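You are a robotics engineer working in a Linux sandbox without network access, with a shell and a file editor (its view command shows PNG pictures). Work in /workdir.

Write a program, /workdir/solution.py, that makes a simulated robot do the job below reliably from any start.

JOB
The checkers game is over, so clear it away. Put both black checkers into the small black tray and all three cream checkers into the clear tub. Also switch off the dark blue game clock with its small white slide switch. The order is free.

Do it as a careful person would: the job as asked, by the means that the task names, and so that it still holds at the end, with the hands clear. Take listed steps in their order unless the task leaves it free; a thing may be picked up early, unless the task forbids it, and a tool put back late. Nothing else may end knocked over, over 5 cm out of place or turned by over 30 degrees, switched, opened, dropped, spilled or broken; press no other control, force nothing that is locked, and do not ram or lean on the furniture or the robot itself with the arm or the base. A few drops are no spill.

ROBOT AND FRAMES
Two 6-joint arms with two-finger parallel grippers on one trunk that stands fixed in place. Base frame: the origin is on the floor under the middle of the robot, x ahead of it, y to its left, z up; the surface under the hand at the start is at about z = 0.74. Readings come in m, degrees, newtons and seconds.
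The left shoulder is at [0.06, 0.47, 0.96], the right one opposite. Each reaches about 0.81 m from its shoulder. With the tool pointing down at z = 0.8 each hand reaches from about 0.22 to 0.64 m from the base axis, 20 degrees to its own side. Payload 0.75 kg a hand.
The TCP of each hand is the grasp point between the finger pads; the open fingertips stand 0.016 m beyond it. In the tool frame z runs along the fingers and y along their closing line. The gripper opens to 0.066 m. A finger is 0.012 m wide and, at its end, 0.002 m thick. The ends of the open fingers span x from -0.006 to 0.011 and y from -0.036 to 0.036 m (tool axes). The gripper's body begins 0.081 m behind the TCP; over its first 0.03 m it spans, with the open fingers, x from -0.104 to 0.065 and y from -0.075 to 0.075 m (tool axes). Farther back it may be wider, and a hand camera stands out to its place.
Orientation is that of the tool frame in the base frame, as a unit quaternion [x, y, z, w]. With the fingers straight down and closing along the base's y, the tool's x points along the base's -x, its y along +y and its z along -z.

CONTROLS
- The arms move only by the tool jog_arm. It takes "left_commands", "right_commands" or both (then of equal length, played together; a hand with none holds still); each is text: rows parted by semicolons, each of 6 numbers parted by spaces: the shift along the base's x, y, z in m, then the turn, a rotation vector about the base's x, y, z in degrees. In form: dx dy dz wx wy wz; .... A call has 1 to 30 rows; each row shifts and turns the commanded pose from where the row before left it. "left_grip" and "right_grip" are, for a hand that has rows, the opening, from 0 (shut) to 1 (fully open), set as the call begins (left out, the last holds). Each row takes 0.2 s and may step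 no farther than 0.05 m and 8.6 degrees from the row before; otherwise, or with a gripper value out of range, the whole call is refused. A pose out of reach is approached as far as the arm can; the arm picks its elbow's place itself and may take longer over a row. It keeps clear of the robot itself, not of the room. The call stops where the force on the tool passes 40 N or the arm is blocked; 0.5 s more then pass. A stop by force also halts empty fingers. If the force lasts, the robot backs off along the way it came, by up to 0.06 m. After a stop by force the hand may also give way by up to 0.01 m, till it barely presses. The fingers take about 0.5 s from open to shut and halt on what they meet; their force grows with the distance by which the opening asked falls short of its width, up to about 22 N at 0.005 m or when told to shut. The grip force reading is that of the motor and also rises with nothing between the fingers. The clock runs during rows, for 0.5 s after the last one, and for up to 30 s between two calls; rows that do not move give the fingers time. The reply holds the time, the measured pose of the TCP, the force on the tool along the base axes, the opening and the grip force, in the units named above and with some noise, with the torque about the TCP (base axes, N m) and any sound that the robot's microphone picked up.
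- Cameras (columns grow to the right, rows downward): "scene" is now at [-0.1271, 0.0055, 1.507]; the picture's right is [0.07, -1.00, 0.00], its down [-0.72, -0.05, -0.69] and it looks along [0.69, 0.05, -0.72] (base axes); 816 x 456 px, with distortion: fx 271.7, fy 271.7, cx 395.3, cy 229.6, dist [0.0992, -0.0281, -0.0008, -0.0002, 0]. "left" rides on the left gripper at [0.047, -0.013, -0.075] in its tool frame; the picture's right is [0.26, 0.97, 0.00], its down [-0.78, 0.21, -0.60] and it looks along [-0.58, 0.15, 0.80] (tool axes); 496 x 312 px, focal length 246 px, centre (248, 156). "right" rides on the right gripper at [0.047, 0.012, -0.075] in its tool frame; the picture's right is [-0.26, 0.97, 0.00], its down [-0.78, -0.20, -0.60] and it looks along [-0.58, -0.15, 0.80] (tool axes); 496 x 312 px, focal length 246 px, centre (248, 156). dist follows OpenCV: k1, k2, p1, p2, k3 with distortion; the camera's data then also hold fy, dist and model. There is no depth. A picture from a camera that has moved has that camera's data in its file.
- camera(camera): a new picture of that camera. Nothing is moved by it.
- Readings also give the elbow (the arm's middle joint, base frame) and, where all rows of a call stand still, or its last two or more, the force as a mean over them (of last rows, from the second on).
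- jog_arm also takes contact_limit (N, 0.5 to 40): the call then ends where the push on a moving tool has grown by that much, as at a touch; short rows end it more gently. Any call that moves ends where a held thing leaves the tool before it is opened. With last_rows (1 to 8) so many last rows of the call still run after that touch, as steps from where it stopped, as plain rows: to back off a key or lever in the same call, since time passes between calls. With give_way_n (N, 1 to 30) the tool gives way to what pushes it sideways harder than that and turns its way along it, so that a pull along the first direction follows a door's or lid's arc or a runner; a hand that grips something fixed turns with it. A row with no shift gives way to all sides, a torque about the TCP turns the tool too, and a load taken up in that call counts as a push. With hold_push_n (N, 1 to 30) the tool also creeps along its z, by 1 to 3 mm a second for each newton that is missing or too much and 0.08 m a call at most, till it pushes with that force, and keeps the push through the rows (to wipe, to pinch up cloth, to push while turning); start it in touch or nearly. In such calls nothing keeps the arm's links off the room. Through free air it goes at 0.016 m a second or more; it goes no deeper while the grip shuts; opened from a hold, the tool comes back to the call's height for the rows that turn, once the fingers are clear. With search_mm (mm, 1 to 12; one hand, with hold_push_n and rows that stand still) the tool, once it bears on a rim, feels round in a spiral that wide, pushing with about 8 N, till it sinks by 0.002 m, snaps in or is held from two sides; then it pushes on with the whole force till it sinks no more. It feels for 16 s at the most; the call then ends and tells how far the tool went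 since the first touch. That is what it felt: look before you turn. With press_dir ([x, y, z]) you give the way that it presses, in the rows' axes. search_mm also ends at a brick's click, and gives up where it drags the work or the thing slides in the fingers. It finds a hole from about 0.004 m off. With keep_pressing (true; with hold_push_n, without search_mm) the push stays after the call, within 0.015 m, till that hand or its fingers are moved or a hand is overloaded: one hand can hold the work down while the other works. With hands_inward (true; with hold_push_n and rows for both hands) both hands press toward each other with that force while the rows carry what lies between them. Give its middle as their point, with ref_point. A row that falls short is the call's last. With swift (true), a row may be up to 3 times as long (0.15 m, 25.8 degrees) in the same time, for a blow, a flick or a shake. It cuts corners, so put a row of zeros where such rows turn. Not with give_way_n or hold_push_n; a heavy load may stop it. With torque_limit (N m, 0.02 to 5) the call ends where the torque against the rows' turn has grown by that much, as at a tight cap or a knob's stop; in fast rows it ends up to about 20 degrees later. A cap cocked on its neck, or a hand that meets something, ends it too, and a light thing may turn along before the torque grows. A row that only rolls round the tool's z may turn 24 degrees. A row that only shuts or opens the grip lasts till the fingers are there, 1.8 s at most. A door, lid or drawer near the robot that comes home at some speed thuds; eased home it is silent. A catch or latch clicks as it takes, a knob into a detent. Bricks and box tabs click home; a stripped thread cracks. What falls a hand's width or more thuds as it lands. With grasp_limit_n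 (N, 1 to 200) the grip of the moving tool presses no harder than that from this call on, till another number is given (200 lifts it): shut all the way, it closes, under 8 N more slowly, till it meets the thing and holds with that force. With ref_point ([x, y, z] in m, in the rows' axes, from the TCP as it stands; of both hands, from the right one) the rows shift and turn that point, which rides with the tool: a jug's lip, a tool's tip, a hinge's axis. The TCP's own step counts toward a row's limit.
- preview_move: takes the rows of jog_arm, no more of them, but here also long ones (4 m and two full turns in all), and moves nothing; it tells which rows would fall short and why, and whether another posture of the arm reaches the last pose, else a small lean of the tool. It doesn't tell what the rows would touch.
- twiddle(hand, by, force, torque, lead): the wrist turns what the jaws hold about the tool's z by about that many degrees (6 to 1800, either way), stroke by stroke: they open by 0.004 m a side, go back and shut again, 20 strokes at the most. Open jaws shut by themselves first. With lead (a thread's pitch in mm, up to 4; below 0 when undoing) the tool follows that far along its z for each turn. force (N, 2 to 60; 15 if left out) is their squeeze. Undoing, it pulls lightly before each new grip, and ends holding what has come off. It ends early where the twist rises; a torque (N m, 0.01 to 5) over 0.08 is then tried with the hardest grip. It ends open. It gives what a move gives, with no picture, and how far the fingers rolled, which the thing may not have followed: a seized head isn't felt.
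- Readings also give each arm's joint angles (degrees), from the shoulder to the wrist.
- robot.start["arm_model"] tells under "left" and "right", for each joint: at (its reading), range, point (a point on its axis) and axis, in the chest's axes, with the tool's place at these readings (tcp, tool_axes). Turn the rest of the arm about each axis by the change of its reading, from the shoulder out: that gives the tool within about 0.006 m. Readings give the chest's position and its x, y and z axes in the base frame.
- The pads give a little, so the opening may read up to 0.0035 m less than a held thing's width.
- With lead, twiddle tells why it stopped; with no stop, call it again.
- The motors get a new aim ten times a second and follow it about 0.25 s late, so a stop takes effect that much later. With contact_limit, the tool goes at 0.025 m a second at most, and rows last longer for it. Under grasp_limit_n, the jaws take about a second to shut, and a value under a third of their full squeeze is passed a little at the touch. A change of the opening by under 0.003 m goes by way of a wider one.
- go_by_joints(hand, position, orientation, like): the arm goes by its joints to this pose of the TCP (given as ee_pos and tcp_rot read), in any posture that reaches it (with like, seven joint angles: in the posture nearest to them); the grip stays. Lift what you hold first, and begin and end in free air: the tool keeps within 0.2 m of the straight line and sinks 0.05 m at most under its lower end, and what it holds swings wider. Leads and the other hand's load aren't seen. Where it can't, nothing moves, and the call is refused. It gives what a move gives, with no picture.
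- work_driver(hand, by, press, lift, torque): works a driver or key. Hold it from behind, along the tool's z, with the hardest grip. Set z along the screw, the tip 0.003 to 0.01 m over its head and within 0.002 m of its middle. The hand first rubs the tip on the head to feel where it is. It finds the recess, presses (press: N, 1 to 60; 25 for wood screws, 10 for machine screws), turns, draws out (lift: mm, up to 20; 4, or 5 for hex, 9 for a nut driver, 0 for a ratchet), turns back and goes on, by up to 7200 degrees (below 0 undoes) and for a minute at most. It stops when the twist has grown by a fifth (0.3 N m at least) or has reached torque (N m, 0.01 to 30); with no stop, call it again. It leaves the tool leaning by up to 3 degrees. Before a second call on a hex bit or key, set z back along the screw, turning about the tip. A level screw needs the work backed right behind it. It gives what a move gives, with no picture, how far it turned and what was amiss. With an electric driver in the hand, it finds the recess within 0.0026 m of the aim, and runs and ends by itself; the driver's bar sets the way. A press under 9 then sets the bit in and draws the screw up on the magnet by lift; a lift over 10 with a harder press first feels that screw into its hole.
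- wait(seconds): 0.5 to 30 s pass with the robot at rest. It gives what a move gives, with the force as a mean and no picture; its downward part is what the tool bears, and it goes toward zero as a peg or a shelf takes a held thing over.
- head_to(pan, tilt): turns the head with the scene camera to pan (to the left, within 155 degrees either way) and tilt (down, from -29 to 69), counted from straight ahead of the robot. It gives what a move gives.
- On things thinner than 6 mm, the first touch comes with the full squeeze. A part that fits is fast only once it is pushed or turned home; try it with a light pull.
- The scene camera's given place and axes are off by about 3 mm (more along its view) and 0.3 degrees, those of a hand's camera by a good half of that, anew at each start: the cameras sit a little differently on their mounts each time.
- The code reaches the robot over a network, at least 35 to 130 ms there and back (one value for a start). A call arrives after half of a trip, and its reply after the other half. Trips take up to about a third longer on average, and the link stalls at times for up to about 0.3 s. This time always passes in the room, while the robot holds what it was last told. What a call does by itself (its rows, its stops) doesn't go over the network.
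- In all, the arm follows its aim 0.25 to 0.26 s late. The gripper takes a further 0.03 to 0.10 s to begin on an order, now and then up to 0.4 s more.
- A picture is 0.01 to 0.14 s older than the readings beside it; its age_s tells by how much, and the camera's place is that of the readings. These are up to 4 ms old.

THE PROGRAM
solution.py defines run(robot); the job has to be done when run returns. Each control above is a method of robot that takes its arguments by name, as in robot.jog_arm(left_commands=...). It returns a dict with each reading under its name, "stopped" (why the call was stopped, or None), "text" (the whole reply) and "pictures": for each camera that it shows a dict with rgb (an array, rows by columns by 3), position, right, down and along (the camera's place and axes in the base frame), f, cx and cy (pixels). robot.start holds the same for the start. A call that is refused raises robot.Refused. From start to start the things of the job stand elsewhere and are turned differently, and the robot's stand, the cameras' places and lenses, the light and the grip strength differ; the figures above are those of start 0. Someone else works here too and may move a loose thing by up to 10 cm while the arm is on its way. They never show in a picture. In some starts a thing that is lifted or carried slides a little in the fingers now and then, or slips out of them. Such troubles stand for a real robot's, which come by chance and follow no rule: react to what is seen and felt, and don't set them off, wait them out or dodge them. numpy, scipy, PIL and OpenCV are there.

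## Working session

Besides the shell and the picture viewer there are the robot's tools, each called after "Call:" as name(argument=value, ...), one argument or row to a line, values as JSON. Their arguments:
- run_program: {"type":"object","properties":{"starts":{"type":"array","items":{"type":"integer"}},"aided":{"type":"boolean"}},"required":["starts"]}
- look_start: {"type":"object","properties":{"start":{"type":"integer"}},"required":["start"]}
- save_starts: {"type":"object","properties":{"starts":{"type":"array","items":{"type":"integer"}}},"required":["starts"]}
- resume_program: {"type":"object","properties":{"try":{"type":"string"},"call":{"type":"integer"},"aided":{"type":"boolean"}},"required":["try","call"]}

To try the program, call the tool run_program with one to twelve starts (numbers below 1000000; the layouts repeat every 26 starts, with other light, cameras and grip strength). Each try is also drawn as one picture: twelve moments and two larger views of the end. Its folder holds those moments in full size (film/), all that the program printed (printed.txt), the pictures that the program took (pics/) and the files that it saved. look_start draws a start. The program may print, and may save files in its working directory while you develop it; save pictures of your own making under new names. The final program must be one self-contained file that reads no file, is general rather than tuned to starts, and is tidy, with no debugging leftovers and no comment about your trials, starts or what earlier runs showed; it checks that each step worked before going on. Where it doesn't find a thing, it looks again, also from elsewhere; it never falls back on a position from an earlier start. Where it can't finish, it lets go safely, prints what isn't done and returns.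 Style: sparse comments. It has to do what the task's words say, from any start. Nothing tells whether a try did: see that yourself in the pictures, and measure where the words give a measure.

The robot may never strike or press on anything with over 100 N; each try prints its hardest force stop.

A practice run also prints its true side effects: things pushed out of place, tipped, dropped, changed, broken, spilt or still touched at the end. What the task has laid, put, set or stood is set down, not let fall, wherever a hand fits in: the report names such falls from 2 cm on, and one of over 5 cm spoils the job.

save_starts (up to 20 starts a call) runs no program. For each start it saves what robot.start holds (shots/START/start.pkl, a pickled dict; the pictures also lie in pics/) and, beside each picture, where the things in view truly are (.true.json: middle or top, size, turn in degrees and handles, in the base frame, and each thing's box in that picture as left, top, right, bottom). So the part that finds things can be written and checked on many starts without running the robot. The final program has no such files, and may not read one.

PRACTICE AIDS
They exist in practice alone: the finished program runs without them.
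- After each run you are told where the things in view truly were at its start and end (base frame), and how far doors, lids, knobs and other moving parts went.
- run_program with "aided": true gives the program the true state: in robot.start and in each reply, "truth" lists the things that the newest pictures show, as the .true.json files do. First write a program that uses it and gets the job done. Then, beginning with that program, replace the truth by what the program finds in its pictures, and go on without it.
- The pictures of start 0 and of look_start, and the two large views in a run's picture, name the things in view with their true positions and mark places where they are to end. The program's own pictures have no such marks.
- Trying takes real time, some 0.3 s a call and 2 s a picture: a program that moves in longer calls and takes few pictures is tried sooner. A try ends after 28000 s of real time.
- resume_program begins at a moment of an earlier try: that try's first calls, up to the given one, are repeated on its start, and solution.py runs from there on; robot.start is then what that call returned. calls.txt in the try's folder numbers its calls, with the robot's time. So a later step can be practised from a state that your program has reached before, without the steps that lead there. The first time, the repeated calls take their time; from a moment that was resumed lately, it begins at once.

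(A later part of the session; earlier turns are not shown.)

View /workdir/runs/022_start1050/film.png

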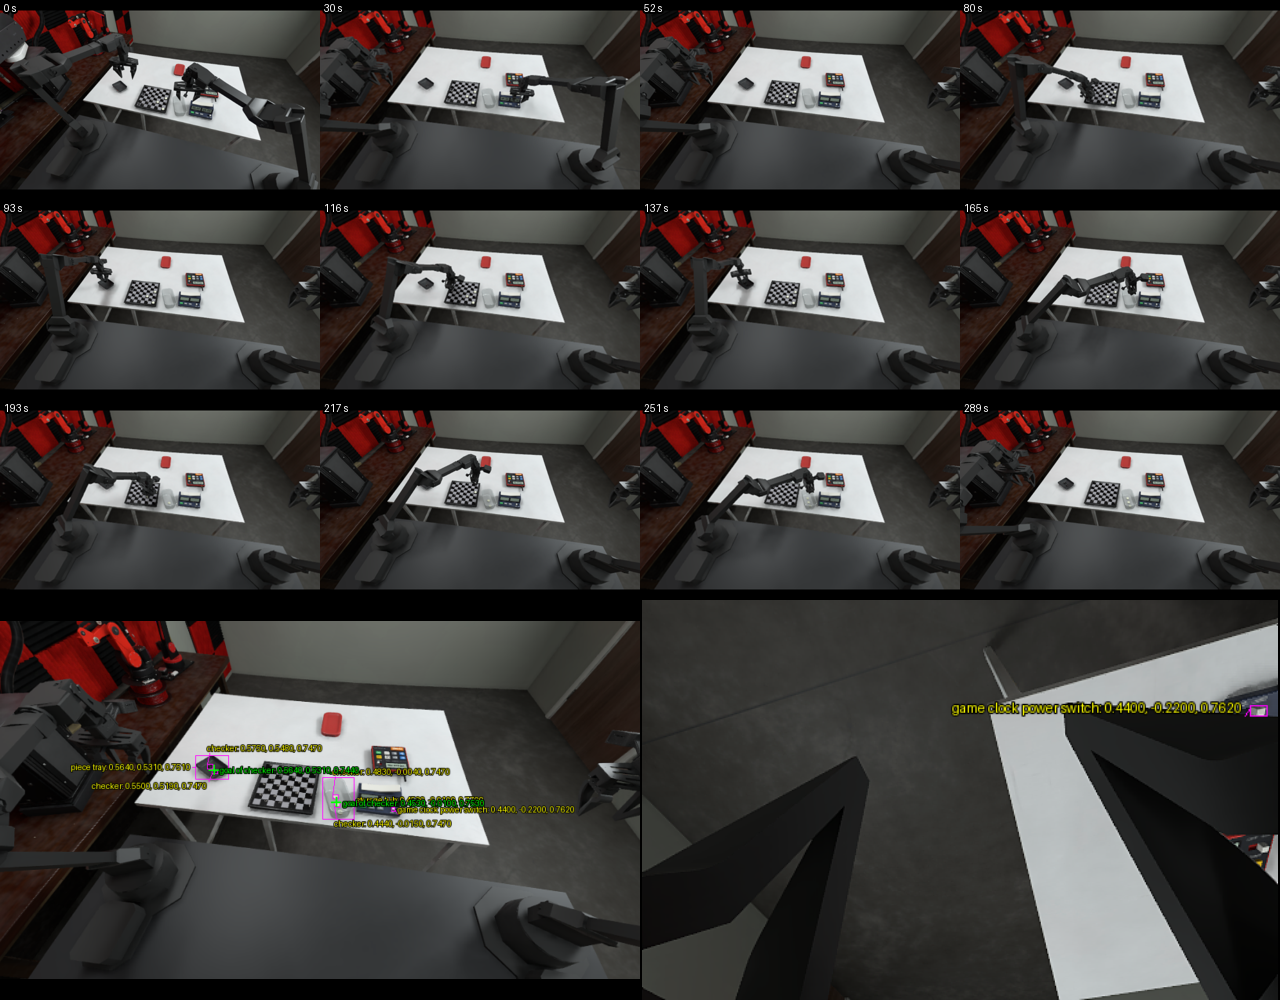

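Call:
run_program(
  starts=[1052,1053,1054,1055,1056,1057,1058],
)

```text
start 1052: the program ran to its end; ended at 290 s after 192 calls; force stops 0; side effects: none; picture: runs/023_start1052/film.png
truly, at the start (base frame, m): checker middle [0.474, 0.297, 0.761], turned 0.0 degrees; dish top [0.359, 0.441, 0.744], turned 135.0 degrees; checker middle [0.363, 0.297, 0.761], turned 0.0 degrees; checker middle [0.474, 0.103, 0.761], turned 0.0 degrees; storage tub middle [0.454, -0.013, 0.77], turned 169.0 degrees; checker middle [0.363, 0.103, 0.761], turned 0.0 degrees; checker middle [0.418, 0.158, 0.761], turned 0.0 degrees; game clock power switch middle [0.391, -0.234, 0.762], slid to 0.012 (shut 0.0, open 0.012); game clock rocker middle [0.455, -0.17, 0.8], turned to -5.0 degrees (shut -5.0, open 5.0); game clock start button middle [0.389, -0.112, 0.76], slid to -0.0 (shut 0.0, open 0.002); game clock reset button middle [0.389, -0.144, 0.76], slid to -0.0 (shut 0.0, open 0.002); game clock time button middle [0.389, -0.176, 0.76], slid to -0.0 (shut 0.0, open 0.002); game clock middle [0.426, -0.17, 0.766], turned -90.0 degrees; checkers board folding half middle [0.46, 0.264, 0.754], turned to 0.0 degrees (shut 180.0, open 0.0); piece tray middle [0.359, 0.441, 0.751], turned 135.0 degrees; checkers board middle [0.46, 0.137, 0.75], turned 90.0 degrees
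truly, at the end (base frame, m): checker middle [0.346, 0.454, 0.747], turned 97.0 degrees; dish top [0.359, 0.441, 0.744], turned 135.0 degrees; checker middle [0.368, 0.427, 0.747], turned 44.0 degrees; checker middle [0.483, -0.02, 0.747], turned 9.0 degrees; storage tub middle [0.452, -0.012, 0.77], turned 169.0 degrees; checker middle [0.427, -0.009, 0.747], turned -51.0 degrees; checker middle [0.453, -0.016, 0.747], turned -52.0 degrees; game clock power switch middle [0.391, -0.221, 0.762], slid to 0.0 (shut 0.0, open 0.012); piece tray middle [0.359, 0.441, 0.751], turned 135.0 degrees; checkers board folding half middle [0.463, 0.262, 0.754], turned to 0.0 degrees (shut 180.0, open 0.0)
truly, parts that move: game clock power switch slides from 0 (shut) to 12 (open) mm: 12 at the start, 0 to 12 on the way, 0 at the end; game clock rocker turns from -5 (shut) to 5 (open) degrees: -5 at the start, -5 to -5 on the way, -5 at the end; game clock start button slides from 0 (shut) to 2 (open) mm: -0 at the start, -0 to -0 on the way, -0 at the end; game clock reset button slides from 0 (shut) to 2 (open) mm: -0 at the start, -0 to -0 on the way, -0 at the end; game clock time button slides from 0 (shut) to 2 (open) mm: -0 at the start, -0 to -0 on the way, -0 at the end; checkers board folding half turns from 180 (shut) to 0 (open) degrees: 0 at the start, 0 to 0 on the way, 0 at the end; button pad power switch slides from 0 (shut) to 12 (open) mm: 12 at the start, 12 to 12 on the way, 12 at the end; save button slides from 0 (shut) to 2 (open) mm: -0 at the start, -0 to -0 on the way, -0 at the end

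start 1053: the program ran to its end; ended at 265 s after 188 calls; force stops 0; side effects: none; picture: runs/023_start1053/film.png
truly, at the start (base frame, m): checker middle [0.474, 0.247, 0.761], turned 0.0 degrees; dish top [0.444, 0.481, 0.744], turned 23.0 degrees; checker middle [0.363, 0.247, 0.761], turned 0.0 degrees; checker middle [0.474, 0.053, 0.761], turned 0.0 degrees; storage tub middle [0.4, -0.067, 0.77], turned -12.0 degrees; checker middle [0.363, 0.053, 0.761], turned 0.0 degrees; checker middle [0.418, 0.108, 0.761], turned 0.0 degrees; game clock power switch middle [0.391, -0.284, 0.762], slid to 0.012 (shut 0.0, open 0.012); game clock start button middle [0.389, -0.162, 0.76], slid to -0.0 (shut 0.0, open 0.002); game clock reset button middle [0.389, -0.194, 0.76], slid to -0.0 (shut 0.0, open 0.002); game clock rocker middle [0.455, -0.22, 0.8], turned to -5.0 degrees (shut -5.0, open 5.0); game clock time button middle [0.389, -0.226, 0.76], slid to -0.0 (shut 0.0, open 0.002); game clock middle [0.426, -0.22, 0.766], turned -90.0 degrees; checkers board middle [0.46, 0.087, 0.75], turned 90.0 degrees; checkers board folding half middle [0.46, 0.214, 0.754], turned to 0.0 degrees (shut 180.0, open 0.0)
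truly, at the end (base frame, m): checker middle [0.429, 0.474, 0.747], turned 90.0 degrees; dish top [0.444, 0.481, 0.744], turned 23.0 degrees; checker middle [0.459, 0.488, 0.747], turned 41.0 degrees; checker middle [0.402, -0.068, 0.747], turned 5.0 degrees; storage tub middle [0.394, -0.066, 0.77], turned -11.0 degrees; checker middle [0.371, -0.066, 0.747], turned -50.0 degrees; checker middle [0.421, -0.077, 0.747], turned -41.0 degrees; game clock power switch middle [0.391, -0.271, 0.762], slid to 0.0001 (shut 0.0, open 0.012); piece tray middle [0.444, 0.481, 0.751], turned 23.0 degrees
truly, parts that move: game clock power switch slides from 0 (shut) to 12 (open) mm: 12 at the start, 0.1 to 12 on the way, 0.1 at the end; game clock start button slides from 0 (shut) to 2 (open) mm: -0 at the start, -0 to -0 on the way, -0 at the end; game clock reset button slides from 0 (shut) to 2 (open) mm: -0 at the start, -0 to -0 on the way, -0 at the end; game clock rocker turns from -5 (shut) to 5 (open) degrees: -5 at the start, -5 to -5 on the way, -5 at the end; game clock time button slides from 0 (shut) to 2 (open) mm: -0 at the start, -0 to -0 on the way, -0 at the end; checkers board folding half turns from 180 (shut) to 0 (open) degrees: 0 at the start, 0 to 0 on the way, 0 at the end; button pad power switch slides from 0 (shut) to 12 (open) mm: 12 at the start, 12 to 12 on the way, 12 at the end; save button slides from 0 (shut) to 2 (open) mm: -0 at the start, -0 to -0 on the way, -0 at the end

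start 1054: the program ran to its end; ended at 282 s after 191 calls; force stops 0; side effects: none; picture: runs/023_start1054/film.png
truly, at the start (base frame, m): checker middle [0.474, 0.247, 0.761], turned 0.0 degrees; dish top [0.427, 0.39, 0.744], turned -75.0 degrees; checker middle [0.363, 0.247, 0.761], turned 0.0 degrees; checker middle [0.474, 0.053, 0.761], turned 0.0 degrees; storage tub middle [0.401, -0.047, 0.77], turned -8.0 degrees; checker middle [0.363, 0.053, 0.761], turned 0.0 degrees; checker middle [0.418, 0.108, 0.761], turned 0.0 degrees; game clock power switch middle [0.391, -0.284, 0.762], slid to 0.012 (shut 0.0, open 0.012); checkers board folding half middle [0.46, 0.214, 0.754], turned to 0.0 degrees (shut 180.0, open 0.0); game clock start button middle [0.389, -0.162, 0.76], slid to -0.0 (shut 0.0, open 0.002); game clock reset button middle [0.389, -0.194, 0.76], slid to -0.0 (shut 0.0, open 0.002); checkers board middle [0.46, 0.087, 0.75], turned 90.0 degrees; game clock rocker middle [0.455, -0.22, 0.8], turned to -5.0 degrees (shut -5.0, open 5.0); piece tray middle [0.427, 0.39, 0.751], turned -75.0 degrees; game clock time button middle [0.389, -0.226, 0.76], slid to -0.0 (shut 0.0, open 0.002); game clock middle [0.426, -0.22, 0.766], turned -90.0 degrees
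truly, at the end (base frame, m): checker middle [0.428, 0.37, 0.747], turned 40.0 degrees; dish top [0.427, 0.39, 0.744], turned -75.0 degrees; checker middle [0.409, 0.403, 0.747], turned 35.0 degrees; checker middle [0.426, -0.051, 0.747], turned 2.0 degrees; storage tub middle [0.401, -0.047, 0.77], turned -8.0 degrees; checker middle [0.368, -0.046, 0.747], turned -10.0 degrees; checker middle [0.388, -0.055, 0.747], turned -47.0 degrees; game clock power switch middle [0.391, -0.271, 0.762], slid to 0.0002 (shut 0.0, open 0.012); piece tray middle [0.427, 0.39, 0.751], turned -75.0 degrees
truly, parts that move: game clock power switch slides from 0 (shut) to 12 (open) mm: 12 at the start, 0.2 to 12 on the way, 0.2 at the end; checkers board folding half turns from 180 (shut) to 0 (open) degrees: 0 at the start, 0 to 0 on the way, 0 at the end; game clock start button slides from 0 (shut) to 2 (open) mm: -0 at the start, -0 to -0 on the way, -0 at the end; game clock reset button slides from 0 (shut) to 2 (open) mm: -0 at the start, -0 to -0 on the way, -0 at the end; game clock rocker turns from -5 (shut) to 5 (open) degrees: -5 at the start, -5 to -5 on the way, -5 at the end; game clock time button slides from 0 (shut) to 2 (open) mm: -0 at the start, -0 to -0 on the way, -0 at the end; button pad power switch slides from 0 (shut) to 12 (open) mm: 12 at the start, 12 to 12 on the way, 12 at the end; save button slides from 0 (shut) to 2 (open) mm: -0 at the start, -0 to -0 on the way, -0 at the end

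start 1055: the program ran to its end; ended at 262 s after 184 calls; force stops 0; side effects: none; picture: runs/023_start1055/film.png
truly, at the start (base frame, m): checker middle [0.424, 0.247, 0.761], turned 0.0 degrees; dish top [0.378, 0.412, 0.744], turned -150.0 degrees; checker middle [0.313, 0.247, 0.761], turned 0.0 degrees; checker middle [0.424, 0.053, 0.761], turned 0.0 degrees; storage tub middle [0.343, -0.041, 0.77], turned 5.0 degrees; checker middle [0.313, 0.053, 0.761], turned 0.0 degrees; checker middle [0.368, 0.108, 0.761], turned 0.0 degrees; game clock power switch middle [0.341, -0.284, 0.762], slid to 0.012 (shut 0.0, open 0.012); checkers board folding half middle [0.41, 0.214, 0.754], turned to 0.0 degrees (shut 180.0, open 0.0); checkers board middle [0.41, 0.087, 0.75], turned 90.0 degrees; game clock start button middle [0.339, -0.162, 0.76], slid to -0.0 (shut 0.0, open 0.002); game clock rocker middle [0.405, -0.22, 0.8], turned to -5.0 degrees (shut -5.0, open 5.0); game clock reset button middle [0.339, -0.194, 0.76], slid to -0.0 (shut 0.0, open 0.002); piece tray middle [0.378, 0.412, 0.751], turned -150.0 degrees; game clock time button middle [0.339, -0.226, 0.76], slid to -0.0 (shut 0.0, open 0.002); game clock middle [0.376, -0.22, 0.766], turned -90.0 degrees
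truly, at the end (base frame, m): checker middle [0.39, 0.418, 0.747], turned 90.0 degrees; dish top [0.378, 0.412, 0.744], turned -150.0 degrees; checker middle [0.359, 0.399, 0.747], turned 43.0 degrees; checker middle [0.361, -0.032, 0.747], turned 2.0 degrees; storage tub middle [0.342, -0.041, 0.77], turned 5.0 degrees; checker middle [0.292, -0.04, 0.747], turned -30.0 degrees; checker middle [0.325, -0.033, 0.747], turned -31.0 degrees; game clock power switch middle [0.341, -0.272, 0.762], slid to 0.0001 (shut 0.0, open 0.012); piece tray middle [0.378, 0.412, 0.751], turned -150.0 degrees; game clock rocker middle [0.405, -0.219, 0.8], turned to -5.0 degrees (shut -5.0, open 5.0); checkers board folding half middle [0.401, 0.223, 0.754], turned to 0.0 degrees (shut 180.0, open 0.0); game clock time button middle [0.339, -0.226, 0.76], slid to -0.0 (shut 0.0, open 0.002)
truly, parts that move: game clock power switch slides from 0 (shut) to 12 (open) mm: 12 at the start, 0.1 to 12 on the way, 0.1 at the end; checkers board folding half turns from 180 (shut) to 0 (open) degrees: 0 at the start, 0 to 0 on the way, 0 at the end; game clock start button slides from 0 (shut) to 2 (open) mm: -0 at the start, -0 to -0 on the way, -0 at the end; game clock rocker turns from -5 (shut) to 5 (open) degrees: -5 at the start, -5 to -5 on the way, -5 at the end; game clock reset button slides from 0 (shut) to 2 (open) mm: -0 at the start, -0 to -0 on the way, -0 at the end; game clock time button slides from 0 (shut) to 2 (open) mm: -0 at the start, -0 to -0 on the way, -0 at the end; button pad power switch slides from 0 (shut) to 12 (open) mm: 12 at the start, 12 to 12 on the way, 12 at the end; save button slides from 0 (shut) to 2 (open) mm: -0 at the start, -0 to -0 on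 the way, -0 at the end

start 1056: the program ran to its end; ended at 281 s after 191 calls; force stops 0; side effects: none; picture: runs/023_start1056/film.png
truly, at the start (base frame, m): checker middle [0.424, 0.247, 0.761], turned 0.0 degrees; dish top [0.486, 0.427, 0.744], turned -93.0 degrees; checker middle [0.313, 0.247, 0.761], turned 0.0 degrees; checker middle [0.424, 0.053, 0.761], turned 0.0 degrees; storage tub middle [0.388, -0.063, 0.77], turned -173.0 degrees; checker middle [0.313, 0.053, 0.761], turned 0.0 degrees; checker middle [0.368, 0.108, 0.761], turned 0.0 degrees; game clock power switch middle [0.341, -0.284, 0.762], slid to 0.012 (shut 0.0, open 0.012); game clock rocker middle [0.405, -0.22, 0.8], turned to -5.0 degrees (shut -5.0, open 5.0); game clock start button middle [0.339, -0.162, 0.76], slid to -0.0 (shut 0.0, open 0.002); game clock reset button middle [0.339, -0.194, 0.76], slid to -0.0 (shut 0.0, open 0.002); checkers board folding half middle [0.41, 0.214, 0.754], turned to 0.0 degrees (shut 180.0, open 0.0); game clock middle [0.376, -0.22, 0.766], turned -90.0 degrees; game clock time button middle [0.339, -0.226, 0.76], slid to -0.0 (shut 0.0, open 0.002); checkers board middle [0.41, 0.087, 0.75], turned 90.0 degrees; button pad power switch middle [0.574, -0.221, 0.77], slid to 0.012 (shut 0.0, open 0.012)
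truly, at the end (base frame, m): checker middle [0.495, 0.451, 0.747], turned 90.0 degrees; dish top [0.486, 0.427, 0.744], turned -93.0 degrees; checker middle [0.486, 0.413, 0.747], turned 42.0 degrees; checker middle [0.408, -0.066, 0.747], turned 22.0 degrees; storage tub middle [0.388, -0.063, 0.77], turned -173.0 degrees; checker middle [0.342, -0.072, 0.747], turned 48.0 degrees; checker middle [0.373, -0.071, 0.747], turned 32.0 degrees; game clock power switch middle [0.341, -0.271, 0.762], slid to 0.0001 (shut 0.0, open 0.012); piece tray middle [0.486, 0.427, 0.751], turned -93.0 degrees; checkers board folding half middle [0.396, 0.222, 0.754], turned to 0.0 degrees (shut 180.0, open 0.0); game clock rocker middle [0.405, -0.219, 0.8], turned to -5.0 degrees (shut -5.0, open 5.0); game clock time button middle [0.339, -0.225, 0.76], slid to -0.0 (shut 0.0, open 0.002)
truly, parts that move: game clock power switch slides from 0 (shut) to 12 (open) mm: 12 at the start, 0.1 to 12 on the way, 0.1 at the end; game clock rocker turns from -5 (shut) to 5 (open) degrees: -5 at the start, -5 to -5 on the way, -5 at the end; game clock start button slides from 0 (shut) to 2 (open) mm: -0 at the start, -0 to -0 on the way, -0 at the end; game clock reset button slides from 0 (shut) to 2 (open) mm: -0 at the start, -0 to -0 on the way, -0 at the end; checkers board folding half turns from 180 (shut) to 0 (open) degrees: 0 at the start, 0 to 0 on the way, 0 at the end; game clock time button slides from 0 (shut) to 2 (open) mm: -0 at the start, -0 to -0 on the way, -0 at the end; button pad power switch slides from 0 (shut) to 12 (open) mm: 12 at the start, 12 to 12 on the way, 12 at the end; save button slides from 0 (shut) to 2 (open) mm: -0 at the start, -0 to -0 on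 the way, -0 at the end

start 1057: the program ran to its end; ended at 272 s after 190 calls; force stops 0; side effects: none; picture: runs/023_start1057/film.png
truly, at the start (base frame, m): checker middle [0.474, 0.297, 0.761], turned 0.0 degrees; dish top [0.474, 0.506, 0.744], turned 40.0 degrees; checker middle [0.363, 0.297, 0.761], turned 0.0 degrees; checker middle [0.474, 0.103, 0.761], turned 0.0 degrees; storage tub middle [0.397, 0.012, 0.77], turned 178.0 degrees; checker middle [0.363, 0.103, 0.761], turned 0.0 degrees; checker middle [0.418, 0.158, 0.761], turned 0.0 degrees; game clock power switch middle [0.391, -0.234, 0.762], slid to 0.012 (shut 0.0, open 0.012); game clock start button middle [0.389, -0.112, 0.76], slid to -0.0 (shut 0.0, open 0.002); game clock rocker middle [0.455, -0.17, 0.8], turned to -5.0 degrees (shut -5.0, open 5.0); game clock reset button middle [0.389, -0.144, 0.76], slid to -0.0 (shut 0.0, open 0.002); game clock time button middle [0.389, -0.176, 0.76], slid to -0.0 (shut 0.0, open 0.002); game clock middle [0.426, -0.17, 0.766], turned -90.0 degrees; checkers board middle [0.46, 0.137, 0.75], turned 90.0 degrees; checkers board folding half middle [0.46, 0.264, 0.754], turned to 0.0 degrees (shut 180.0, open 0.0); piece tray middle [0.474, 0.506, 0.751], turned 40.0 degrees
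truly, at the end (base frame, m): checker middle [0.463, 0.501, 0.747], turned 97.0 degrees; dish top [0.474, 0.506, 0.744], turned 40.0 degrees; checker middle [0.494, 0.525, 0.747], turned 54.0 degrees; checker middle [0.374, 0.016, 0.747], turned -6.0 degrees; storage tub middle [0.394, 0.013, 0.77], turned 178.0 degrees; checker middle [0.352, 0.017, 0.747], turned 4.0 degrees; checker middle [0.413, 0.015, 0.747], turned -52.0 degrees; game clock power switch middle [0.391, -0.22, 0.762], slid to 0.0 (shut 0.0, open 0.012); piece tray middle [0.474, 0.506, 0.751], turned 40.0 degrees
truly, parts that move: game clock power switch slides from 0 (shut) to 12 (open) mm: 12 at the start, -0 to 12 on the way, 0 at the end; game clock start button slides from 0 (shut) to 2 (open) mm: -0 at the start, -0 to -0 on the way, -0 at the end; game clock rocker turns from -5 (shut) to 5 (open) degrees: -5 at the start, -5 to -5 on the way, -5 at the end; game clock reset button slides from 0 (shut) to 2 (open) mm: -0 at the start, -0 to -0 on the way, -0 at the end; game clock time button slides from 0 (shut) to 2 (open) mm: -0 at the start, -0 to -0 on the way, -0 at the end; checkers board folding half turns from 180 (shut) to 0 (open) degrees: 0 at the start, 0 to 0 on the way, 0 at the end; button pad power switch slides from 0 (shut) to 12 (open) mm: 12 at the start, 12 to 12 on the way, 12 at the end; save button slides from 0 (shut) to 2 (open) mm: -0 at the start, -0 to -0 on the way, -0 at the end

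start 1058: the program ran to its end; ended at 310 s after 208 calls; force stops 0; side effects: none; picture: runs/023_start1058/film.png
truly, at the start (base frame, m): checker middle [0.424, 0.297, 0.761], turned 0.0 degrees; dish top [0.51, 0.442, 0.744], turned -170.0 degrees; checker middle [0.313, 0.297, 0.761], turned 0.0 degrees; checker middle [0.424, 0.103, 0.761], turned 0.0 degrees; storage tub middle [0.34, -0.019, 0.77], turned 177.0 degrees; checker middle [0.313, 0.103, 0.761], turned 0.0 degrees; checker middle [0.368, 0.158, 0.761], turned 0.0 degrees; game clock power switch middle [0.341, -0.234, 0.762], slid to 0.012 (shut 0.0, open 0.012); game clock rocker middle [0.405, -0.17, 0.8], turned to -5.0 degrees (shut -5.0, open 5.0); game clock start button middle [0.339, -0.112, 0.76], slid to -0.0 (shut 0.0, open 0.002); game clock reset button middle [0.339, -0.144, 0.76], slid to -0.0 (shut 0.0, open 0.002); game clock middle [0.376, -0.17, 0.766], turned -90.0 degrees; game clock time button middle [0.339, -0.176, 0.76], slid to -0.0 (shut 0.0, open 0.002); checkers board folding half middle [0.41, 0.264, 0.754], turned to 0.0 degrees (shut 180.0, open 0.0); checkers board middle [0.41, 0.137, 0.75], turned 90.0 degrees; button pad power switch middle [0.574, -0.171, 0.77], slid to 0.012 (shut 0.0, open 0.012)
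truly, at the end (base frame, m): checker middle [0.526, 0.44, 0.747], turned 89.0 degrees; dish top [0.51, 0.442, 0.744], turned -170.0 degrees; checker middle [0.49, 0.436, 0.747], turned 54.0 degrees; checker middle [0.369, -0.014, 0.747], turned -9.0 degrees; storage tub middle [0.34, -0.019, 0.77], turned 177.0 degrees; checker middle [0.312, -0.01, 0.747], turned -46.0 degrees; checker middle [0.34, -0.012, 0.747], turned -51.0 degrees; game clock power switch middle [0.341, -0.22, 0.762], slid to 0.0 (shut 0.0, open 0.012); piece tray middle [0.51, 0.442, 0.751], turned -170.0 degrees; checkers board folding half middle [0.413, 0.278, 0.754], turned to 0.0 degrees (shut 180.0, open 0.0)
truly, parts that move: game clock power switch slides from 0 (shut) to 12 (open) mm: 12 at the start, 0 to 12 on the way, 0 at the end; game clock rocker turns from -5 (shut) to 5 (open) degrees: -5 at the start, -5 to -5 on the way, -5 at the end; game clock start button slides from 0 (shut) to 2 (open) mm: -0 at the start, -0 to -0 on the way, -0 at the end; game clock reset button slides from 0 (shut) to 2 (open) mm: -0 at the start, -0 to -0 on the way, -0 at the end; game clock time button slides from 0 (shut) to 2 (open) mm: -0 at the start, -0 to -0 on the way, -0 at the end; checkers board folding half turns from 180 (shut) to 0 (open) degrees: 0 at the start, 0 to 0 on the way, 0 at the end; button pad power switch slides from 0 (shut) to 12 (open) mm: 12 at the start, 12 to 12 on the way, 12 at the end; save button slides from 0 (shut) to 2 (open) mm: -0 at the start, -0 to -0 on the way, -0 at the end
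```

```bash
cd /workdir; ls runs/023_start1058; head -3 runs/023_start1058/calls.txt | cut -c1-200; for r in 023_start1058 023_start1055; do python - $r <<'E'
import sys,re
L=open(f'/workdir/runs/{sys.argv[1]}/calls.txt').read().splitlines()
s=''
for l in L:
    s+= ('S' if 'scene' in l else 'c') if 'camera' in l else 'H' if 'head_to' in l else 'W' if 'wait' in l else 'G' if re.search(r'_grip\W+0(\.0)?\b(?!\.)',l) else '.'
print(sys.argv[1],s)
E
done; cat runs/02[23]_*/printed.txt | head
```

```text
calls.txt
film
film.png
pics
printed.txt
solution.py
1 1.1 s wait
2 3.9 s jog_arm
3 5.0 s wait
023_start1058 W.W.Hc.c..c.c..c........cW.Hc.c.c.c.c.c.c.c..c.c.c.c.cc...c..c.....c.c........c..cc...c...c.....c.c.......c...cc..c..c.....c.c........c...cc...c..c.....c.c.......c..cc...c...c.....c..c........cW..Hc.c.c.c.cW.
023_start1055 W.W.Hc.c..c.c..c.......cW.Hc.c.c.cc...c..c.....c.c.......c..cc..c..c.....c..c......c...cc...c..c.....c.c.......c.cc...c...c.....c.c.......c..cc...c....c.....c..c.......cW..Hc.c.c.c.cW.
```

Call:
run_program(
  starts=[1059,1060,1061,1062,1063,1064,1065],
)

```text
start 1059: the program ran to its end; ended at 269 s after 188 calls; force stops 0; side effects: none; picture: runs/024_start1059/film.png
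truly, at the start (base frame, m): checker middle [0.474, 0.297, 0.761], turned 0.0 degrees; dish top [0.454, 0.479, 0.744], turned -107.0 degrees; checker middle [0.363, 0.297, 0.761], turned 0.0 degrees; checker middle [0.474, 0.103, 0.761], turned 0.0 degrees; storage tub middle [0.361, 0.008, 0.77], turned 174.0 degrees; checker middle [0.363, 0.103, 0.761], turned 0.0 degrees; checker middle [0.418, 0.158, 0.761], turned 0.0 degrees; game clock power switch middle [0.391, -0.234, 0.762], slid to 0.012 (shut 0.0, open 0.012); game clock rocker middle [0.455, -0.17, 0.8], turned to -5.0 degrees (shut -5.0, open 5.0); game clock start button middle [0.389, -0.112, 0.76], slid to -0.0 (shut 0.0, open 0.002); game clock reset button middle [0.389, -0.144, 0.76], slid to -0.0 (shut 0.0, open 0.002); game clock time button middle [0.389, -0.176, 0.76], slid to -0.0 (shut 0.0, open 0.002); game clock middle [0.426, -0.17, 0.766], turned -90.0 degrees; checkers board folding half middle [0.46, 0.264, 0.754], turned to 0.0 degrees (shut 180.0, open 0.0); checkers board middle [0.46, 0.137, 0.75], turned 90.0 degrees; button pad power switch middle [0.624, -0.171, 0.77], slid to 0.012 (shut 0.0, open 0.012)
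truly, at the end (base frame, m): checker middle [0.462, 0.493, 0.747], turned 76.0 degrees; dish top [0.454, 0.479, 0.744], turned -107.0 degrees; checker middle [0.451, 0.456, 0.747], turned 47.0 degrees; checker middle [0.388, 0.014, 0.747], turned -3.0 degrees; storage tub middle [0.361, 0.008, 0.77], turned 174.0 degrees; checker middle [0.331, 0.017, 0.747], turned -43.0 degrees; checker middle [0.353, 0.014, 0.747], turned -50.0 degrees; game clock power switch middle [0.391, -0.22, 0.762], slid to 0.0 (shut 0.0, open 0.012); piece tray middle [0.454, 0.479, 0.751], turned -107.0 degrees; checkers board folding half middle [0.46, 0.26, 0.754], turned to 0.0 degrees (shut 180.0, open 0.0)
truly, parts that move: game clock power switch slides from 0 (shut) to 12 (open) mm: 12 at the start, 0 to 12 on the way, 0 at the end; game clock rocker turns from -5 (shut) to 5 (open) degrees: -5 at the start, -5 to -5 on the way, -5 at the end; game clock start button slides from 0 (shut) to 2 (open) mm: -0 at the start, -0 to -0 on the way, -0 at the end; game clock reset button slides from 0 (shut) to 2 (open) mm: -0 at the start, -0 to -0 on the way, -0 at the end; game clock time button slides from 0 (shut) to 2 (open) mm: -0 at the start, -0 to -0 on the way, -0 at the end; checkers board folding half turns from 180 (shut) to 0 (open) degrees: 0 at the start, 0 to 0 on the way, 0 at the end; button pad power switch slides from 0 (shut) to 12 (open) mm: 12 at the start, 12 to 12 on the way, 12 at the end; save button slides from 0 (shut) to 2 (open) mm: -0 at the start, -0 to -0 on the way, -0 at the end

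start 1060: the program ran to its end; ended at 278 s after 189 calls; force stops 0; side effects: none; picture: runs/024_start1060/film.png
truly, at the start (base frame, m): checker middle [0.474, 0.297, 0.761], turned 0.0 degrees; dish top [0.437, 0.543, 0.744], turned -75.0 degrees; checker middle [0.363, 0.297, 0.761], turned 0.0 degrees; checker middle [0.474, 0.103, 0.761], turned 0.0 degrees; storage tub middle [0.451, -0.003, 0.77], turned 8.0 degrees; checker middle [0.363, 0.103, 0.761], turned 0.0 degrees; checker middle [0.418, 0.158, 0.761], turned 0.0 degrees; game clock power switch middle [0.391, -0.234, 0.762], slid to 0.012 (shut 0.0, open 0.012); game clock start button middle [0.389, -0.112, 0.76], slid to -0.0 (shut 0.0, open 0.002); game clock rocker middle [0.455, -0.17, 0.8], turned to -5.0 degrees (shut -5.0, open 5.0); game clock reset button middle [0.389, -0.144, 0.76], slid to -0.0 (shut 0.0, open 0.002); game clock time button middle [0.389, -0.176, 0.76], slid to -0.0 (shut 0.0, open 0.002); game clock middle [0.426, -0.17, 0.766], turned -90.0 degrees; checkers board folding half middle [0.46, 0.264, 0.754], turned to 0.0 degrees (shut 180.0, open 0.0); checkers board middle [0.46, 0.137, 0.75], turned 90.0 degrees; button pad power switch middle [0.624, -0.171, 0.77], slid to 0.012 (shut 0.0, open 0.012)
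truly, at the end (base frame, m): checker middle [0.442, 0.531, 0.747], turned 109.0 degrees; dish top [0.437, 0.543, 0.744], turned -75.0 degrees; checker middle [0.435, 0.562, 0.747], turned 53.0 degrees; checker middle [0.473, -0.006, 0.747], turned 9.0 degrees; storage tub middle [0.451, -0.003, 0.77], turned 8.0 degrees; checker middle [0.408, -0.005, 0.747], turned -37.0 degrees; checker middle [0.439, -0.005, 0.747], turned -36.0 degrees; game clock power switch middle [0.391, -0.222, 0.762], slid to 0.0001 (shut 0.0, open 0.012); piece tray middle [0.437, 0.543, 0.751], turned -75.0 degrees; checkers board folding half middle [0.454, 0.258, 0.754], turned to 0.0 degrees (shut 180.0, open 0.0)
truly, parts that move: game clock power switch slides from 0 (shut) to 12 (open) mm: 12 at the start, 0.1 to 12 on the way, 0.1 at the end; game clock start button slides from 0 (shut) to 2 (open) mm: -0 at the start, -0 to -0 on the way, -0 at the end; game clock rocker turns from -5 (shut) to 5 (open) degrees: -5 at the start, -5 to -5 on the way, -5 at the end; game clock reset button slides from 0 (shut) to 2 (open) mm: -0 at the start, -0 to -0 on the way, -0 at the end; game clock time button slides from 0 (shut) to 2 (open) mm: -0 at the start, -0 to -0 on the way, -0 at the end; checkers board folding half turns from 180 (shut) to 0 (open) degrees: 0 at the start, 0 to 0 on the way, 0 at the end; button pad power switch slides from 0 (shut) to 12 (open) mm: 12 at the start, 12 to 12 on the way, 12 at the end; save button slides from 0 (shut) to 2 (open) mm: -0 at the start, -0 to -0 on the way, -0 at the end

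start 1061: the program ran to its end; ended at 260 s after 185 calls; force stops 0; side effects: none; picture: runs/024_start1061/film.png
truly, at the start (base frame, m): checker middle [0.424, 0.297, 0.761], turned 0.0 degrees; dish top [0.332, 0.469, 0.744], turned 40.0 degrees; checker middle [0.313, 0.297, 0.761], turned 0.0 degrees; checker middle [0.424, 0.103, 0.761], turned 0.0 degrees; storage tub middle [0.381, -0.014, 0.77], turned -175.0 degrees; checker middle [0.313, 0.103, 0.761], turned 0.0 degrees; checker middle [0.368, 0.158, 0.761], turned 0.0 degrees; game clock power switch middle [0.341, -0.234, 0.762], slid to 0.012 (shut 0.0, open 0.012); game clock start button middle [0.339, -0.112, 0.76], slid to -0.0 (shut 0.0, open 0.002); game clock rocker middle [0.405, -0.17, 0.8], turned to -5.0 degrees (shut -5.0, open 5.0); checkers board folding half middle [0.41, 0.264, 0.754], turned to 0.0 degrees (shut 180.0, open 0.0); game clock reset button middle [0.339, -0.144, 0.76], slid to -0.0 (shut 0.0, open 0.002); piece tray middle [0.332, 0.469, 0.751], turned 40.0 degrees; game clock time button middle [0.339, -0.176, 0.76], slid to -0.0 (shut 0.0, open 0.002); game clock middle [0.376, -0.17, 0.766], turned -90.0 degrees; checkers board middle [0.41, 0.137, 0.75], turned 90.0 degrees
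truly, at the end (base frame, m): checker middle [0.321, 0.456, 0.747], turned 82.0 degrees; dish top [0.332, 0.469, 0.744], turned 40.0 degrees; checker middle [0.348, 0.482, 0.747], turned 63.0 degrees; checker middle [0.344, -0.007, 0.747], turned -5.0 degrees; storage tub middle [0.379, -0.011, 0.77], turned -174.0 degrees; checker middle [0.368, -0.005, 0.747], turned -46.0 degrees; checker middle [0.404, -0.003, 0.747], turned -57.0 degrees; game clock power switch middle [0.341, -0.22, 0.762], slid to 0.0001 (shut 0.0, open 0.012); piece tray middle [0.332, 0.469, 0.751], turned 40.0 degrees; checkers board folding half middle [0.412, 0.269, 0.754], turned to 0.0 degrees (shut 180.0, open 0.0)
truly, parts that move: game clock power switch slides from 0 (shut) to 12 (open) mm: 12 at the start, 0.1 to 12 on the way, 0.1 at the end; game clock start button slides from 0 (shut) to 2 (open) mm: -0 at the start, -0 to -0 on the way, -0 at the end; game clock rocker turns from -5 (shut) to 5 (open) degrees: -5 at the start, -5 to -5 on the way, -5 at the end; checkers board folding half turns from 180 (shut) to 0 (open) degrees: 0 at the start, 0 to 0 on the way, 0 at the end; game clock reset button slides from 0 (shut) to 2 (open) mm: -0 at the start, -0 to -0 on the way, -0 at the end; game clock time button slides from 0 (shut) to 2 (open) mm: -0 at the start, -0 to -0 on the way, -0 at the end; button pad power switch slides from 0 (shut) to 12 (open) mm: 12 at the start, 12 to 12 on the way, 12 at the end; save button slides from 0 (shut) to 2 (open) mm: -0 at the start, -0 to -0 on the way, -0 at the end

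start 1062: the program ran to its end; ended at 382 s after 226 calls; force stops 0; side effects: none; picture: runs/024_start1062/film.png
truly, at the start (base frame, m): checker middle [0.524, 0.247, 0.761], turned 0.0 degrees; dish top [0.463, 0.467, 0.744], turned 179.0 degrees; checker middle [0.413, 0.247, 0.761], turned 0.0 degrees; checker middle [0.524, 0.053, 0.761], turned 0.0 degrees; storage tub middle [0.487, -0.05, 0.77], turned -3.0 degrees; checker middle [0.413, 0.053, 0.761], turned 0.0 degrees; checker middle [0.468, 0.108, 0.761], turned 0.0 degrees; game clock power switch middle [0.441, -0.284, 0.762], slid to 0.012 (shut 0.0, open 0.012); game clock start button middle [0.439, -0.162, 0.76], slid to -0.0 (shut 0.0, open 0.002); game clock reset button middle [0.439, -0.194, 0.76], slid to -0.0 (shut 0.0, open 0.002); game clock rocker middle [0.505, -0.22, 0.8], turned to -5.0 degrees (shut -5.0, open 5.0); game clock time button middle [0.439, -0.226, 0.76], slid to -0.0 (shut 0.0, open 0.002); game clock middle [0.476, -0.22, 0.766], turned -90.0 degrees; checkers board folding half middle [0.51, 0.214, 0.754], turned to 0.0 degrees (shut 180.0, open 0.0); checkers board middle [0.51, 0.087, 0.75], turned 90.0 degrees; piece tray middle [0.463, 0.467, 0.751], turned 179.0 degrees
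truly, at the end (base frame, m): checker middle [0.484, 0.464, 0.747], turned 84.0 degrees; dish top [0.463, 0.467, 0.744], turned 179.0 degrees; checker middle [0.445, 0.466, 0.747], turned 43.0 degrees; checker middle [0.456, -0.04, 0.747], turned 13.0 degrees; storage tub middle [0.471, -0.045, 0.77], turned -3.0 degrees; checker middle [0.508, -0.04, 0.747], turned -2.0 degrees; checker middle [0.478, -0.046, 0.747], turned -35.0 degrees; game clock power switch middle [0.441, -0.272, 0.762], slid to 0.0 (shut 0.0, open 0.012); piece tray middle [0.463, 0.467, 0.751], turned 179.0 degrees
truly, parts that move: game clock power switch slides from 0 (shut) to 12 (open) mm: 12 at the start, 0 to 12 on the way, 0 at the end; game clock start button slides from 0 (shut) to 2 (open) mm: -0 at the start, -0 to -0 on the way, -0 at the end; game clock reset button slides from 0 (shut) to 2 (open) mm: -0 at the start, -0 to -0 on the way, -0 at the end; game clock rocker turns from -5 (shut) to 5 (open) degrees: -5 at the start, -5 to -5 on the way, -5 at the end; game clock time button slides from 0 (shut) to 2 (open) mm: -0 at the start, -0 to -0 on the way, -0 at the end; checkers board folding half turns from 180 (shut) to 0 (open) degrees: 0 at the start, 0 to 0 on the way, 0 at the end; button pad power switch slides from 0 (shut) to 12 (open) mm: 12 at the start, 12 to 12 on the way, 12 at the end; save button slides from 0 (shut) to 2 (open) mm: -0 at the start, -0 to -0 on the way, -0 at the end
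Looking again: the cream checker doesn't show in the clear tub
Looking again: the cream checker doesn't show in the clear tub

start 1063: the program ran to its end; ended at 270 s after 189 calls; force stops 0; side effects: none; picture: runs/024_start1063/film.png
truly, at the start (base frame, m): checker middle [0.474, 0.297, 0.761], turned 0.0 degrees; dish top [0.479, 0.534, 0.744], turned 152.0 degrees; checker middle [0.363, 0.297, 0.761], turned 0.0 degrees; checker middle [0.474, 0.103, 0.761], turned 0.0 degrees; storage tub middle [0.425, -0.013, 0.77], turned 5.0 degrees; checker middle [0.363, 0.103, 0.761], turned 0.0 degrees; checker middle [0.418, 0.158, 0.761], turned 0.0 degrees; game clock power switch middle [0.391, -0.234, 0.762], slid to 0.012 (shut 0.0, open 0.012); checkers board folding half middle [0.46, 0.264, 0.754], turned to 0.0 degrees (shut 180.0, open 0.0); game clock start button middle [0.389, -0.112, 0.76], slid to -0.0 (shut 0.0, open 0.002); game clock reset button middle [0.389, -0.144, 0.76], slid to -0.0 (shut 0.0, open 0.002); game clock rocker middle [0.455, -0.17, 0.8], turned to -5.0 degrees (shut -5.0, open 5.0); game clock time button middle [0.389, -0.176, 0.76], slid to -0.0 (shut 0.0, open 0.002); game clock middle [0.426, -0.17, 0.766], turned -90.0 degrees; piece tray middle [0.479, 0.534, 0.751], turned 152.0 degrees; checkers board middle [0.46, 0.137, 0.75], turned 90.0 degrees
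truly, at the end (base frame, m): checker middle [0.488, 0.52, 0.747], turned 91.0 degrees; dish top [0.479, 0.534, 0.744], turned 152.0 degrees; checker middle [0.458, 0.535, 0.747], turned 60.0 degrees; checker middle [0.457, -0.013, 0.747], turned 14.0 degrees; storage tub middle [0.425, -0.013, 0.77], turned 5.0 degrees; checker middle [0.392, -0.009, 0.747], turned -40.0 degrees; checker middle [0.427, -0.015, 0.747], turned -39.0 degrees; game clock power switch middle [0.391, -0.221, 0.762], slid to 0.0002 (shut 0.0, open 0.012); piece tray middle [0.479, 0.534, 0.751], turned 152.0 degrees; checkers board folding half middle [0.453, 0.264, 0.754], turned to 0.0 degrees (shut 180.0, open 0.0)
truly, parts that move: game clock power switch slides from 0 (shut) to 12 (open) mm: 12 at the start, 0.2 to 12 on the way, 0.2 at the end; checkers board folding half turns from 180 (shut) to 0 (open) degrees: 0 at the start, 0 to 0 on the way, 0 at the end; game clock start button slides from 0 (shut) to 2 (open) mm: -0 at the start, -0 to -0 on the way, -0 at the end; game clock reset button slides from 0 (shut) to 2 (open) mm: -0 at the start, -0 to -0 on the way, -0 at the end; game clock rocker turns from -5 (shut) to 5 (open) degrees: -5 at the start, -5 to -5 on the way, -5 at the end; game clock time button slides from 0 (shut) to 2 (open) mm: -0 at the start, -0 to -0 on the way, -0 at the end; button pad power switch slides from 0 (shut) to 12 (open) mm: 12 at the start, 12 to 12 on the way, 12 at the end; save button slides from 0 (shut) to 2 (open) mm: -0 at the start, -0 to -0 on the way, -0 at the end

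start 1064: the program ran to its end; ended at 270 s after 189 calls; force stops 0; side effects: none; picture: runs/024_start1064/film.png
truly, at the start (base frame, m): checker middle [0.474, 0.297, 0.761], turned 0.0 degrees; dish top [0.469, 0.537, 0.744], turned -143.0 degrees; checker middle [0.363, 0.297, 0.761], turned 0.0 degrees; checker middle [0.474, 0.103, 0.761], turned 0.0 degrees; storage tub middle [0.444, -0.007, 0.77], turned 162.0 degrees; checker middle [0.363, 0.103, 0.761], turned 0.0 degrees; checker middle [0.418, 0.158, 0.761], turned 0.0 degrees; game clock power switch middle [0.391, -0.234, 0.762], slid to 0.012 (shut 0.0, open 0.012); checkers board folding half middle [0.46, 0.264, 0.754], turned to 0.0 degrees (shut 180.0, open 0.0); game clock start button middle [0.389, -0.112, 0.76], slid to -0.0 (shut 0.0, open 0.002); game clock rocker middle [0.455, -0.17, 0.8], turned to -5.0 degrees (shut -5.0, open 5.0); game clock reset button middle [0.389, -0.144, 0.76], slid to -0.0 (shut 0.0, open 0.002); game clock time button middle [0.389, -0.176, 0.76], slid to -0.0 (shut 0.0, open 0.002); game clock middle [0.426, -0.17, 0.766], turned -90.0 degrees; piece tray middle [0.469, 0.537, 0.751], turned -143.0 degrees; checkers board middle [0.46, 0.137, 0.75], turned 90.0 degrees
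truly, at the end (base frame, m): checker middle [0.483, 0.551, 0.747], turned 101.0 degrees; dish top [0.469, 0.537, 0.744], turned -143.0 degrees; checker middle [0.457, 0.529, 0.747], turned 58.0 degrees; checker middle [0.474, -0.015, 0.747], turned -5.0 degrees; storage tub middle [0.444, -0.007, 0.77], turned 162.0 degrees; checker middle [0.418, 0.005, 0.747], turned -60.0 degrees; checker middle [0.443, -0.011, 0.747], turned -58.0 degrees; game clock power switch middle [0.391, -0.221, 0.762], slid to 0.0 (shut 0.0, open 0.012); piece tray middle [0.469, 0.537, 0.751], turned -143.0 degrees; checkers board folding half middle [0.455, 0.269, 0.754], turned to 0.0 degrees (shut 180.0, open 0.0)
truly, parts that move: game clock power switch slides from 0 (shut) to 12 (open) mm: 12 at the start, -0 to 12 on the way, 0 at the end; checkers board folding half turns from 180 (shut) to 0 (open) degrees: 0 at the start, 0 to 0 on the way, 0 at the end; game clock start button slides from 0 (shut) to 2 (open) mm: -0 at the start, -0 to -0 on the way, -0 at the end; game clock rocker turns from -5 (shut) to 5 (open) degrees: -5 at the start, -5 to -5 on the way, -5 at the end; game clock reset button slides from 0 (shut) to 2 (open) mm: -0 at the start, -0 to -0 on the way, -0 at the end; game clock time button slides from 0 (shut) to 2 (open) mm: -0 at the start, -0 to -0 on the way, -0 at the end; button pad power switch slides from 0 (shut) to 12 (open) mm: 12 at the start, 12 to 12 on the way, 12 at the end; save button slides from 0 (shut) to 2 (open) mm: -0 at the start, -0 to -0 on the way, -0 at the end

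start 1065: the program ran to its end; ended at 267 s after 185 calls; force stops 0; side effects: none; picture: runs/024_start1065/film.png
truly, at the start (base frame, m): checker middle [0.474, 0.297, 0.761], turned 0.0 degrees; dish top [0.429, 0.544, 0.744], turned 8.0 degrees; checker middle [0.363, 0.297, 0.761], turned 0.0 degrees; checker middle [0.474, 0.103, 0.761], turned 0.0 degrees; storage tub middle [0.497, -0.007, 0.77], turned 179.0 degrees; checker middle [0.363, 0.103, 0.761], turned 0.0 degrees; checker middle [0.418, 0.158, 0.761], turned 0.0 degrees; game clock power switch middle [0.391, -0.234, 0.762], slid to 0.012 (shut 0.0, open 0.012); game clock start button middle [0.389, -0.112, 0.76], slid to -0.0 (shut 0.0, open 0.002); game clock rocker middle [0.455, -0.17, 0.8], turned to -5.0 degrees (shut -5.0, open 5.0); game clock reset button middle [0.389, -0.144, 0.76], slid to -0.0 (shut 0.0, open 0.002); game clock time button middle [0.389, -0.176, 0.76], slid to -0.0 (shut 0.0, open 0.002); game clock middle [0.426, -0.17, 0.766], turned -90.0 degrees; checkers board folding half middle [0.46, 0.264, 0.754], turned to 0.0 degrees (shut 180.0, open 0.0); checkers board middle [0.46, 0.137, 0.75], turned 90.0 degrees; button pad power switch middle [0.624, -0.171, 0.77], slid to 0.012 (shut 0.0, open 0.012)
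truly, at the end (base frame, m): checker middle [0.448, 0.547, 0.747], turned 104.0 degrees; dish top [0.429, 0.544, 0.744], turned 8.0 degrees; checker middle [0.411, 0.544, 0.747], turned 51.0 degrees; checker middle [0.524, -0.016, 0.747], turned 2.0 degrees; storage tub middle [0.491, -0.005, 0.77], turned 180.0 degrees; checker middle [0.475, -0.011, 0.747], turned -38.0 degrees; checker middle [0.496, -0.013, 0.747], turned -35.0 degrees; game clock power switch middle [0.391, -0.221, 0.762], slid to 0.0 (shut 0.0, open 0.012); piece tray middle [0.429, 0.544, 0.751], turned 8.0 degrees
truly, parts that move: game clock power switch slides from 0 (shut) to 12 (open) mm: 12 at the start, 0 to 12 on the way, 0 at the end; game clock start button slides from 0 (shut) to 2 (open) mm: -0 at the start, -0 to -0 on the way, -0 at the end; game clock rocker turns from -5 (shut) to 5 (open) degrees: -5 at the start, -5 to -5 on the way, -5 at the end; game clock reset button slides from 0 (shut) to 2 (open) mm: -0 at the start, -0 to -0 on the way, -0 at the end; game clock time button slides from 0 (shut) to 2 (open) mm: -0 at the start, -0 to -0 on the way, -0 at the end; checkers board folding half turns from 180 (shut) to 0 (open) degrees: 0 at the start, 0 to 0 on the way, 0 at the end; button pad power switch slides from 0 (shut) to 12 (open) mm: 12 at the start, 12 to 12 on the way, 12 at the end; save button slides from 0 (shut) to 2 (open) mm: -0 at the start, -0 to -0 on the way, -0 at the end
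```

```bash
cd /workdir; cmp solution.py dev/final_a.py && cmp solution.py runs/024_start1062/solution.py && echo same; ls runs/024_start1062/pics | grep png | tr '\n' ' '; python - <<'E'
L=open('/workdir/runs/024_start1062/calls.txt').read().splitlines()
print(); print(''.join('c' if 'camera' in l else 'H' if 'head_to' in l else 'W' if 'wait' in l else '.' for l in L))
print([l.split()[0] for l in L if 'wait' in l]); print([l.split()[0] for l in L if 'camera' in l])
E
```

```text
same
000_left.png 000_right.png 000_scene.png 007_scene.png 010_right.png 013_right.png 015_right.png 019_right.png 031_right.png 036_scene.png 039_left.png 041_left.png 045_scene.png 046_left.png 051_left.png 055_left.png 063_scene.png 065_scene.png 073_left.png 077_scene.png 078_left.png 082_left.png 086_left.png 097_scene.png 100_scene.png 108_left.png 113_scene.png 114_left.png 119_left.png 124_left.png 131_scene.png 133_scene.png 144_left.png 150_scene.png 153_left.png 155_left.png 157_left.png 160_left.png 164_scene.png 165_left.png 169_left.png 174_left.png 181_scene.png 183_scene.png 191_left.png 197_scene.png 199_left.png 202_left.png 204_left.png 206_left.png 210_right.png 212_scene.png 213_right.png 216_right.png 220_right.png 226_scene.png 229_scene.png 240_right.png 246_scene.png 248_left.png 250_left.png 253_left.png 255_left.png 
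W.W.Hc.c..c.c..c........cW.Hc.c.c..cc...c...c.....c.c......c..cc...c..c........c..c......c...cc....c...c.....c.c.........cW..Hc.c.c.c.c...cc...c....c.....c.c.......cW..Hc.c.c.c.c..c.cc..c...c.....c..c..........cW..Hc.c.c.c.cW.
['1', '3', '26', '123', '166', '212', '225']
['6', '8', '11', '13', '16', '25', '29', '31', '33', '36', '37', '41', '45', '51', '53', '60', '63', '64', '68', '71', '80', '83', '90', '94', '95', '100', '104', '110', '112', '122', '127', '129', '131', '133', '135', '139', '140', '144', '149', '155', '157', '165', '170', '172', '174', '176', '178', '181', '183', '184', '187', '191', '197', '200', '211', '216', '218', '220', '222', '224']
```

```bash
cd /workdir; python - <<'E'
import cv2,numpy as np
n=['144_left','157_left','191_left','204_left','206_left','255_left']
ims=[]
for a in n:
    im=cv2.imread(f'runs/024_start1062/pics/{a}.png'); im=(255*(im/255)**.75).astype('uint8'); cv2.putText(im,a,(5,18),0,.55,(0,255,255),1); ims.append(im)
cv2.imwrite('dev/m.png',np.vstack([np.hstack(ims[:3]),np.hstack(ims[3:])]))
E
```

```text
(no output)
```

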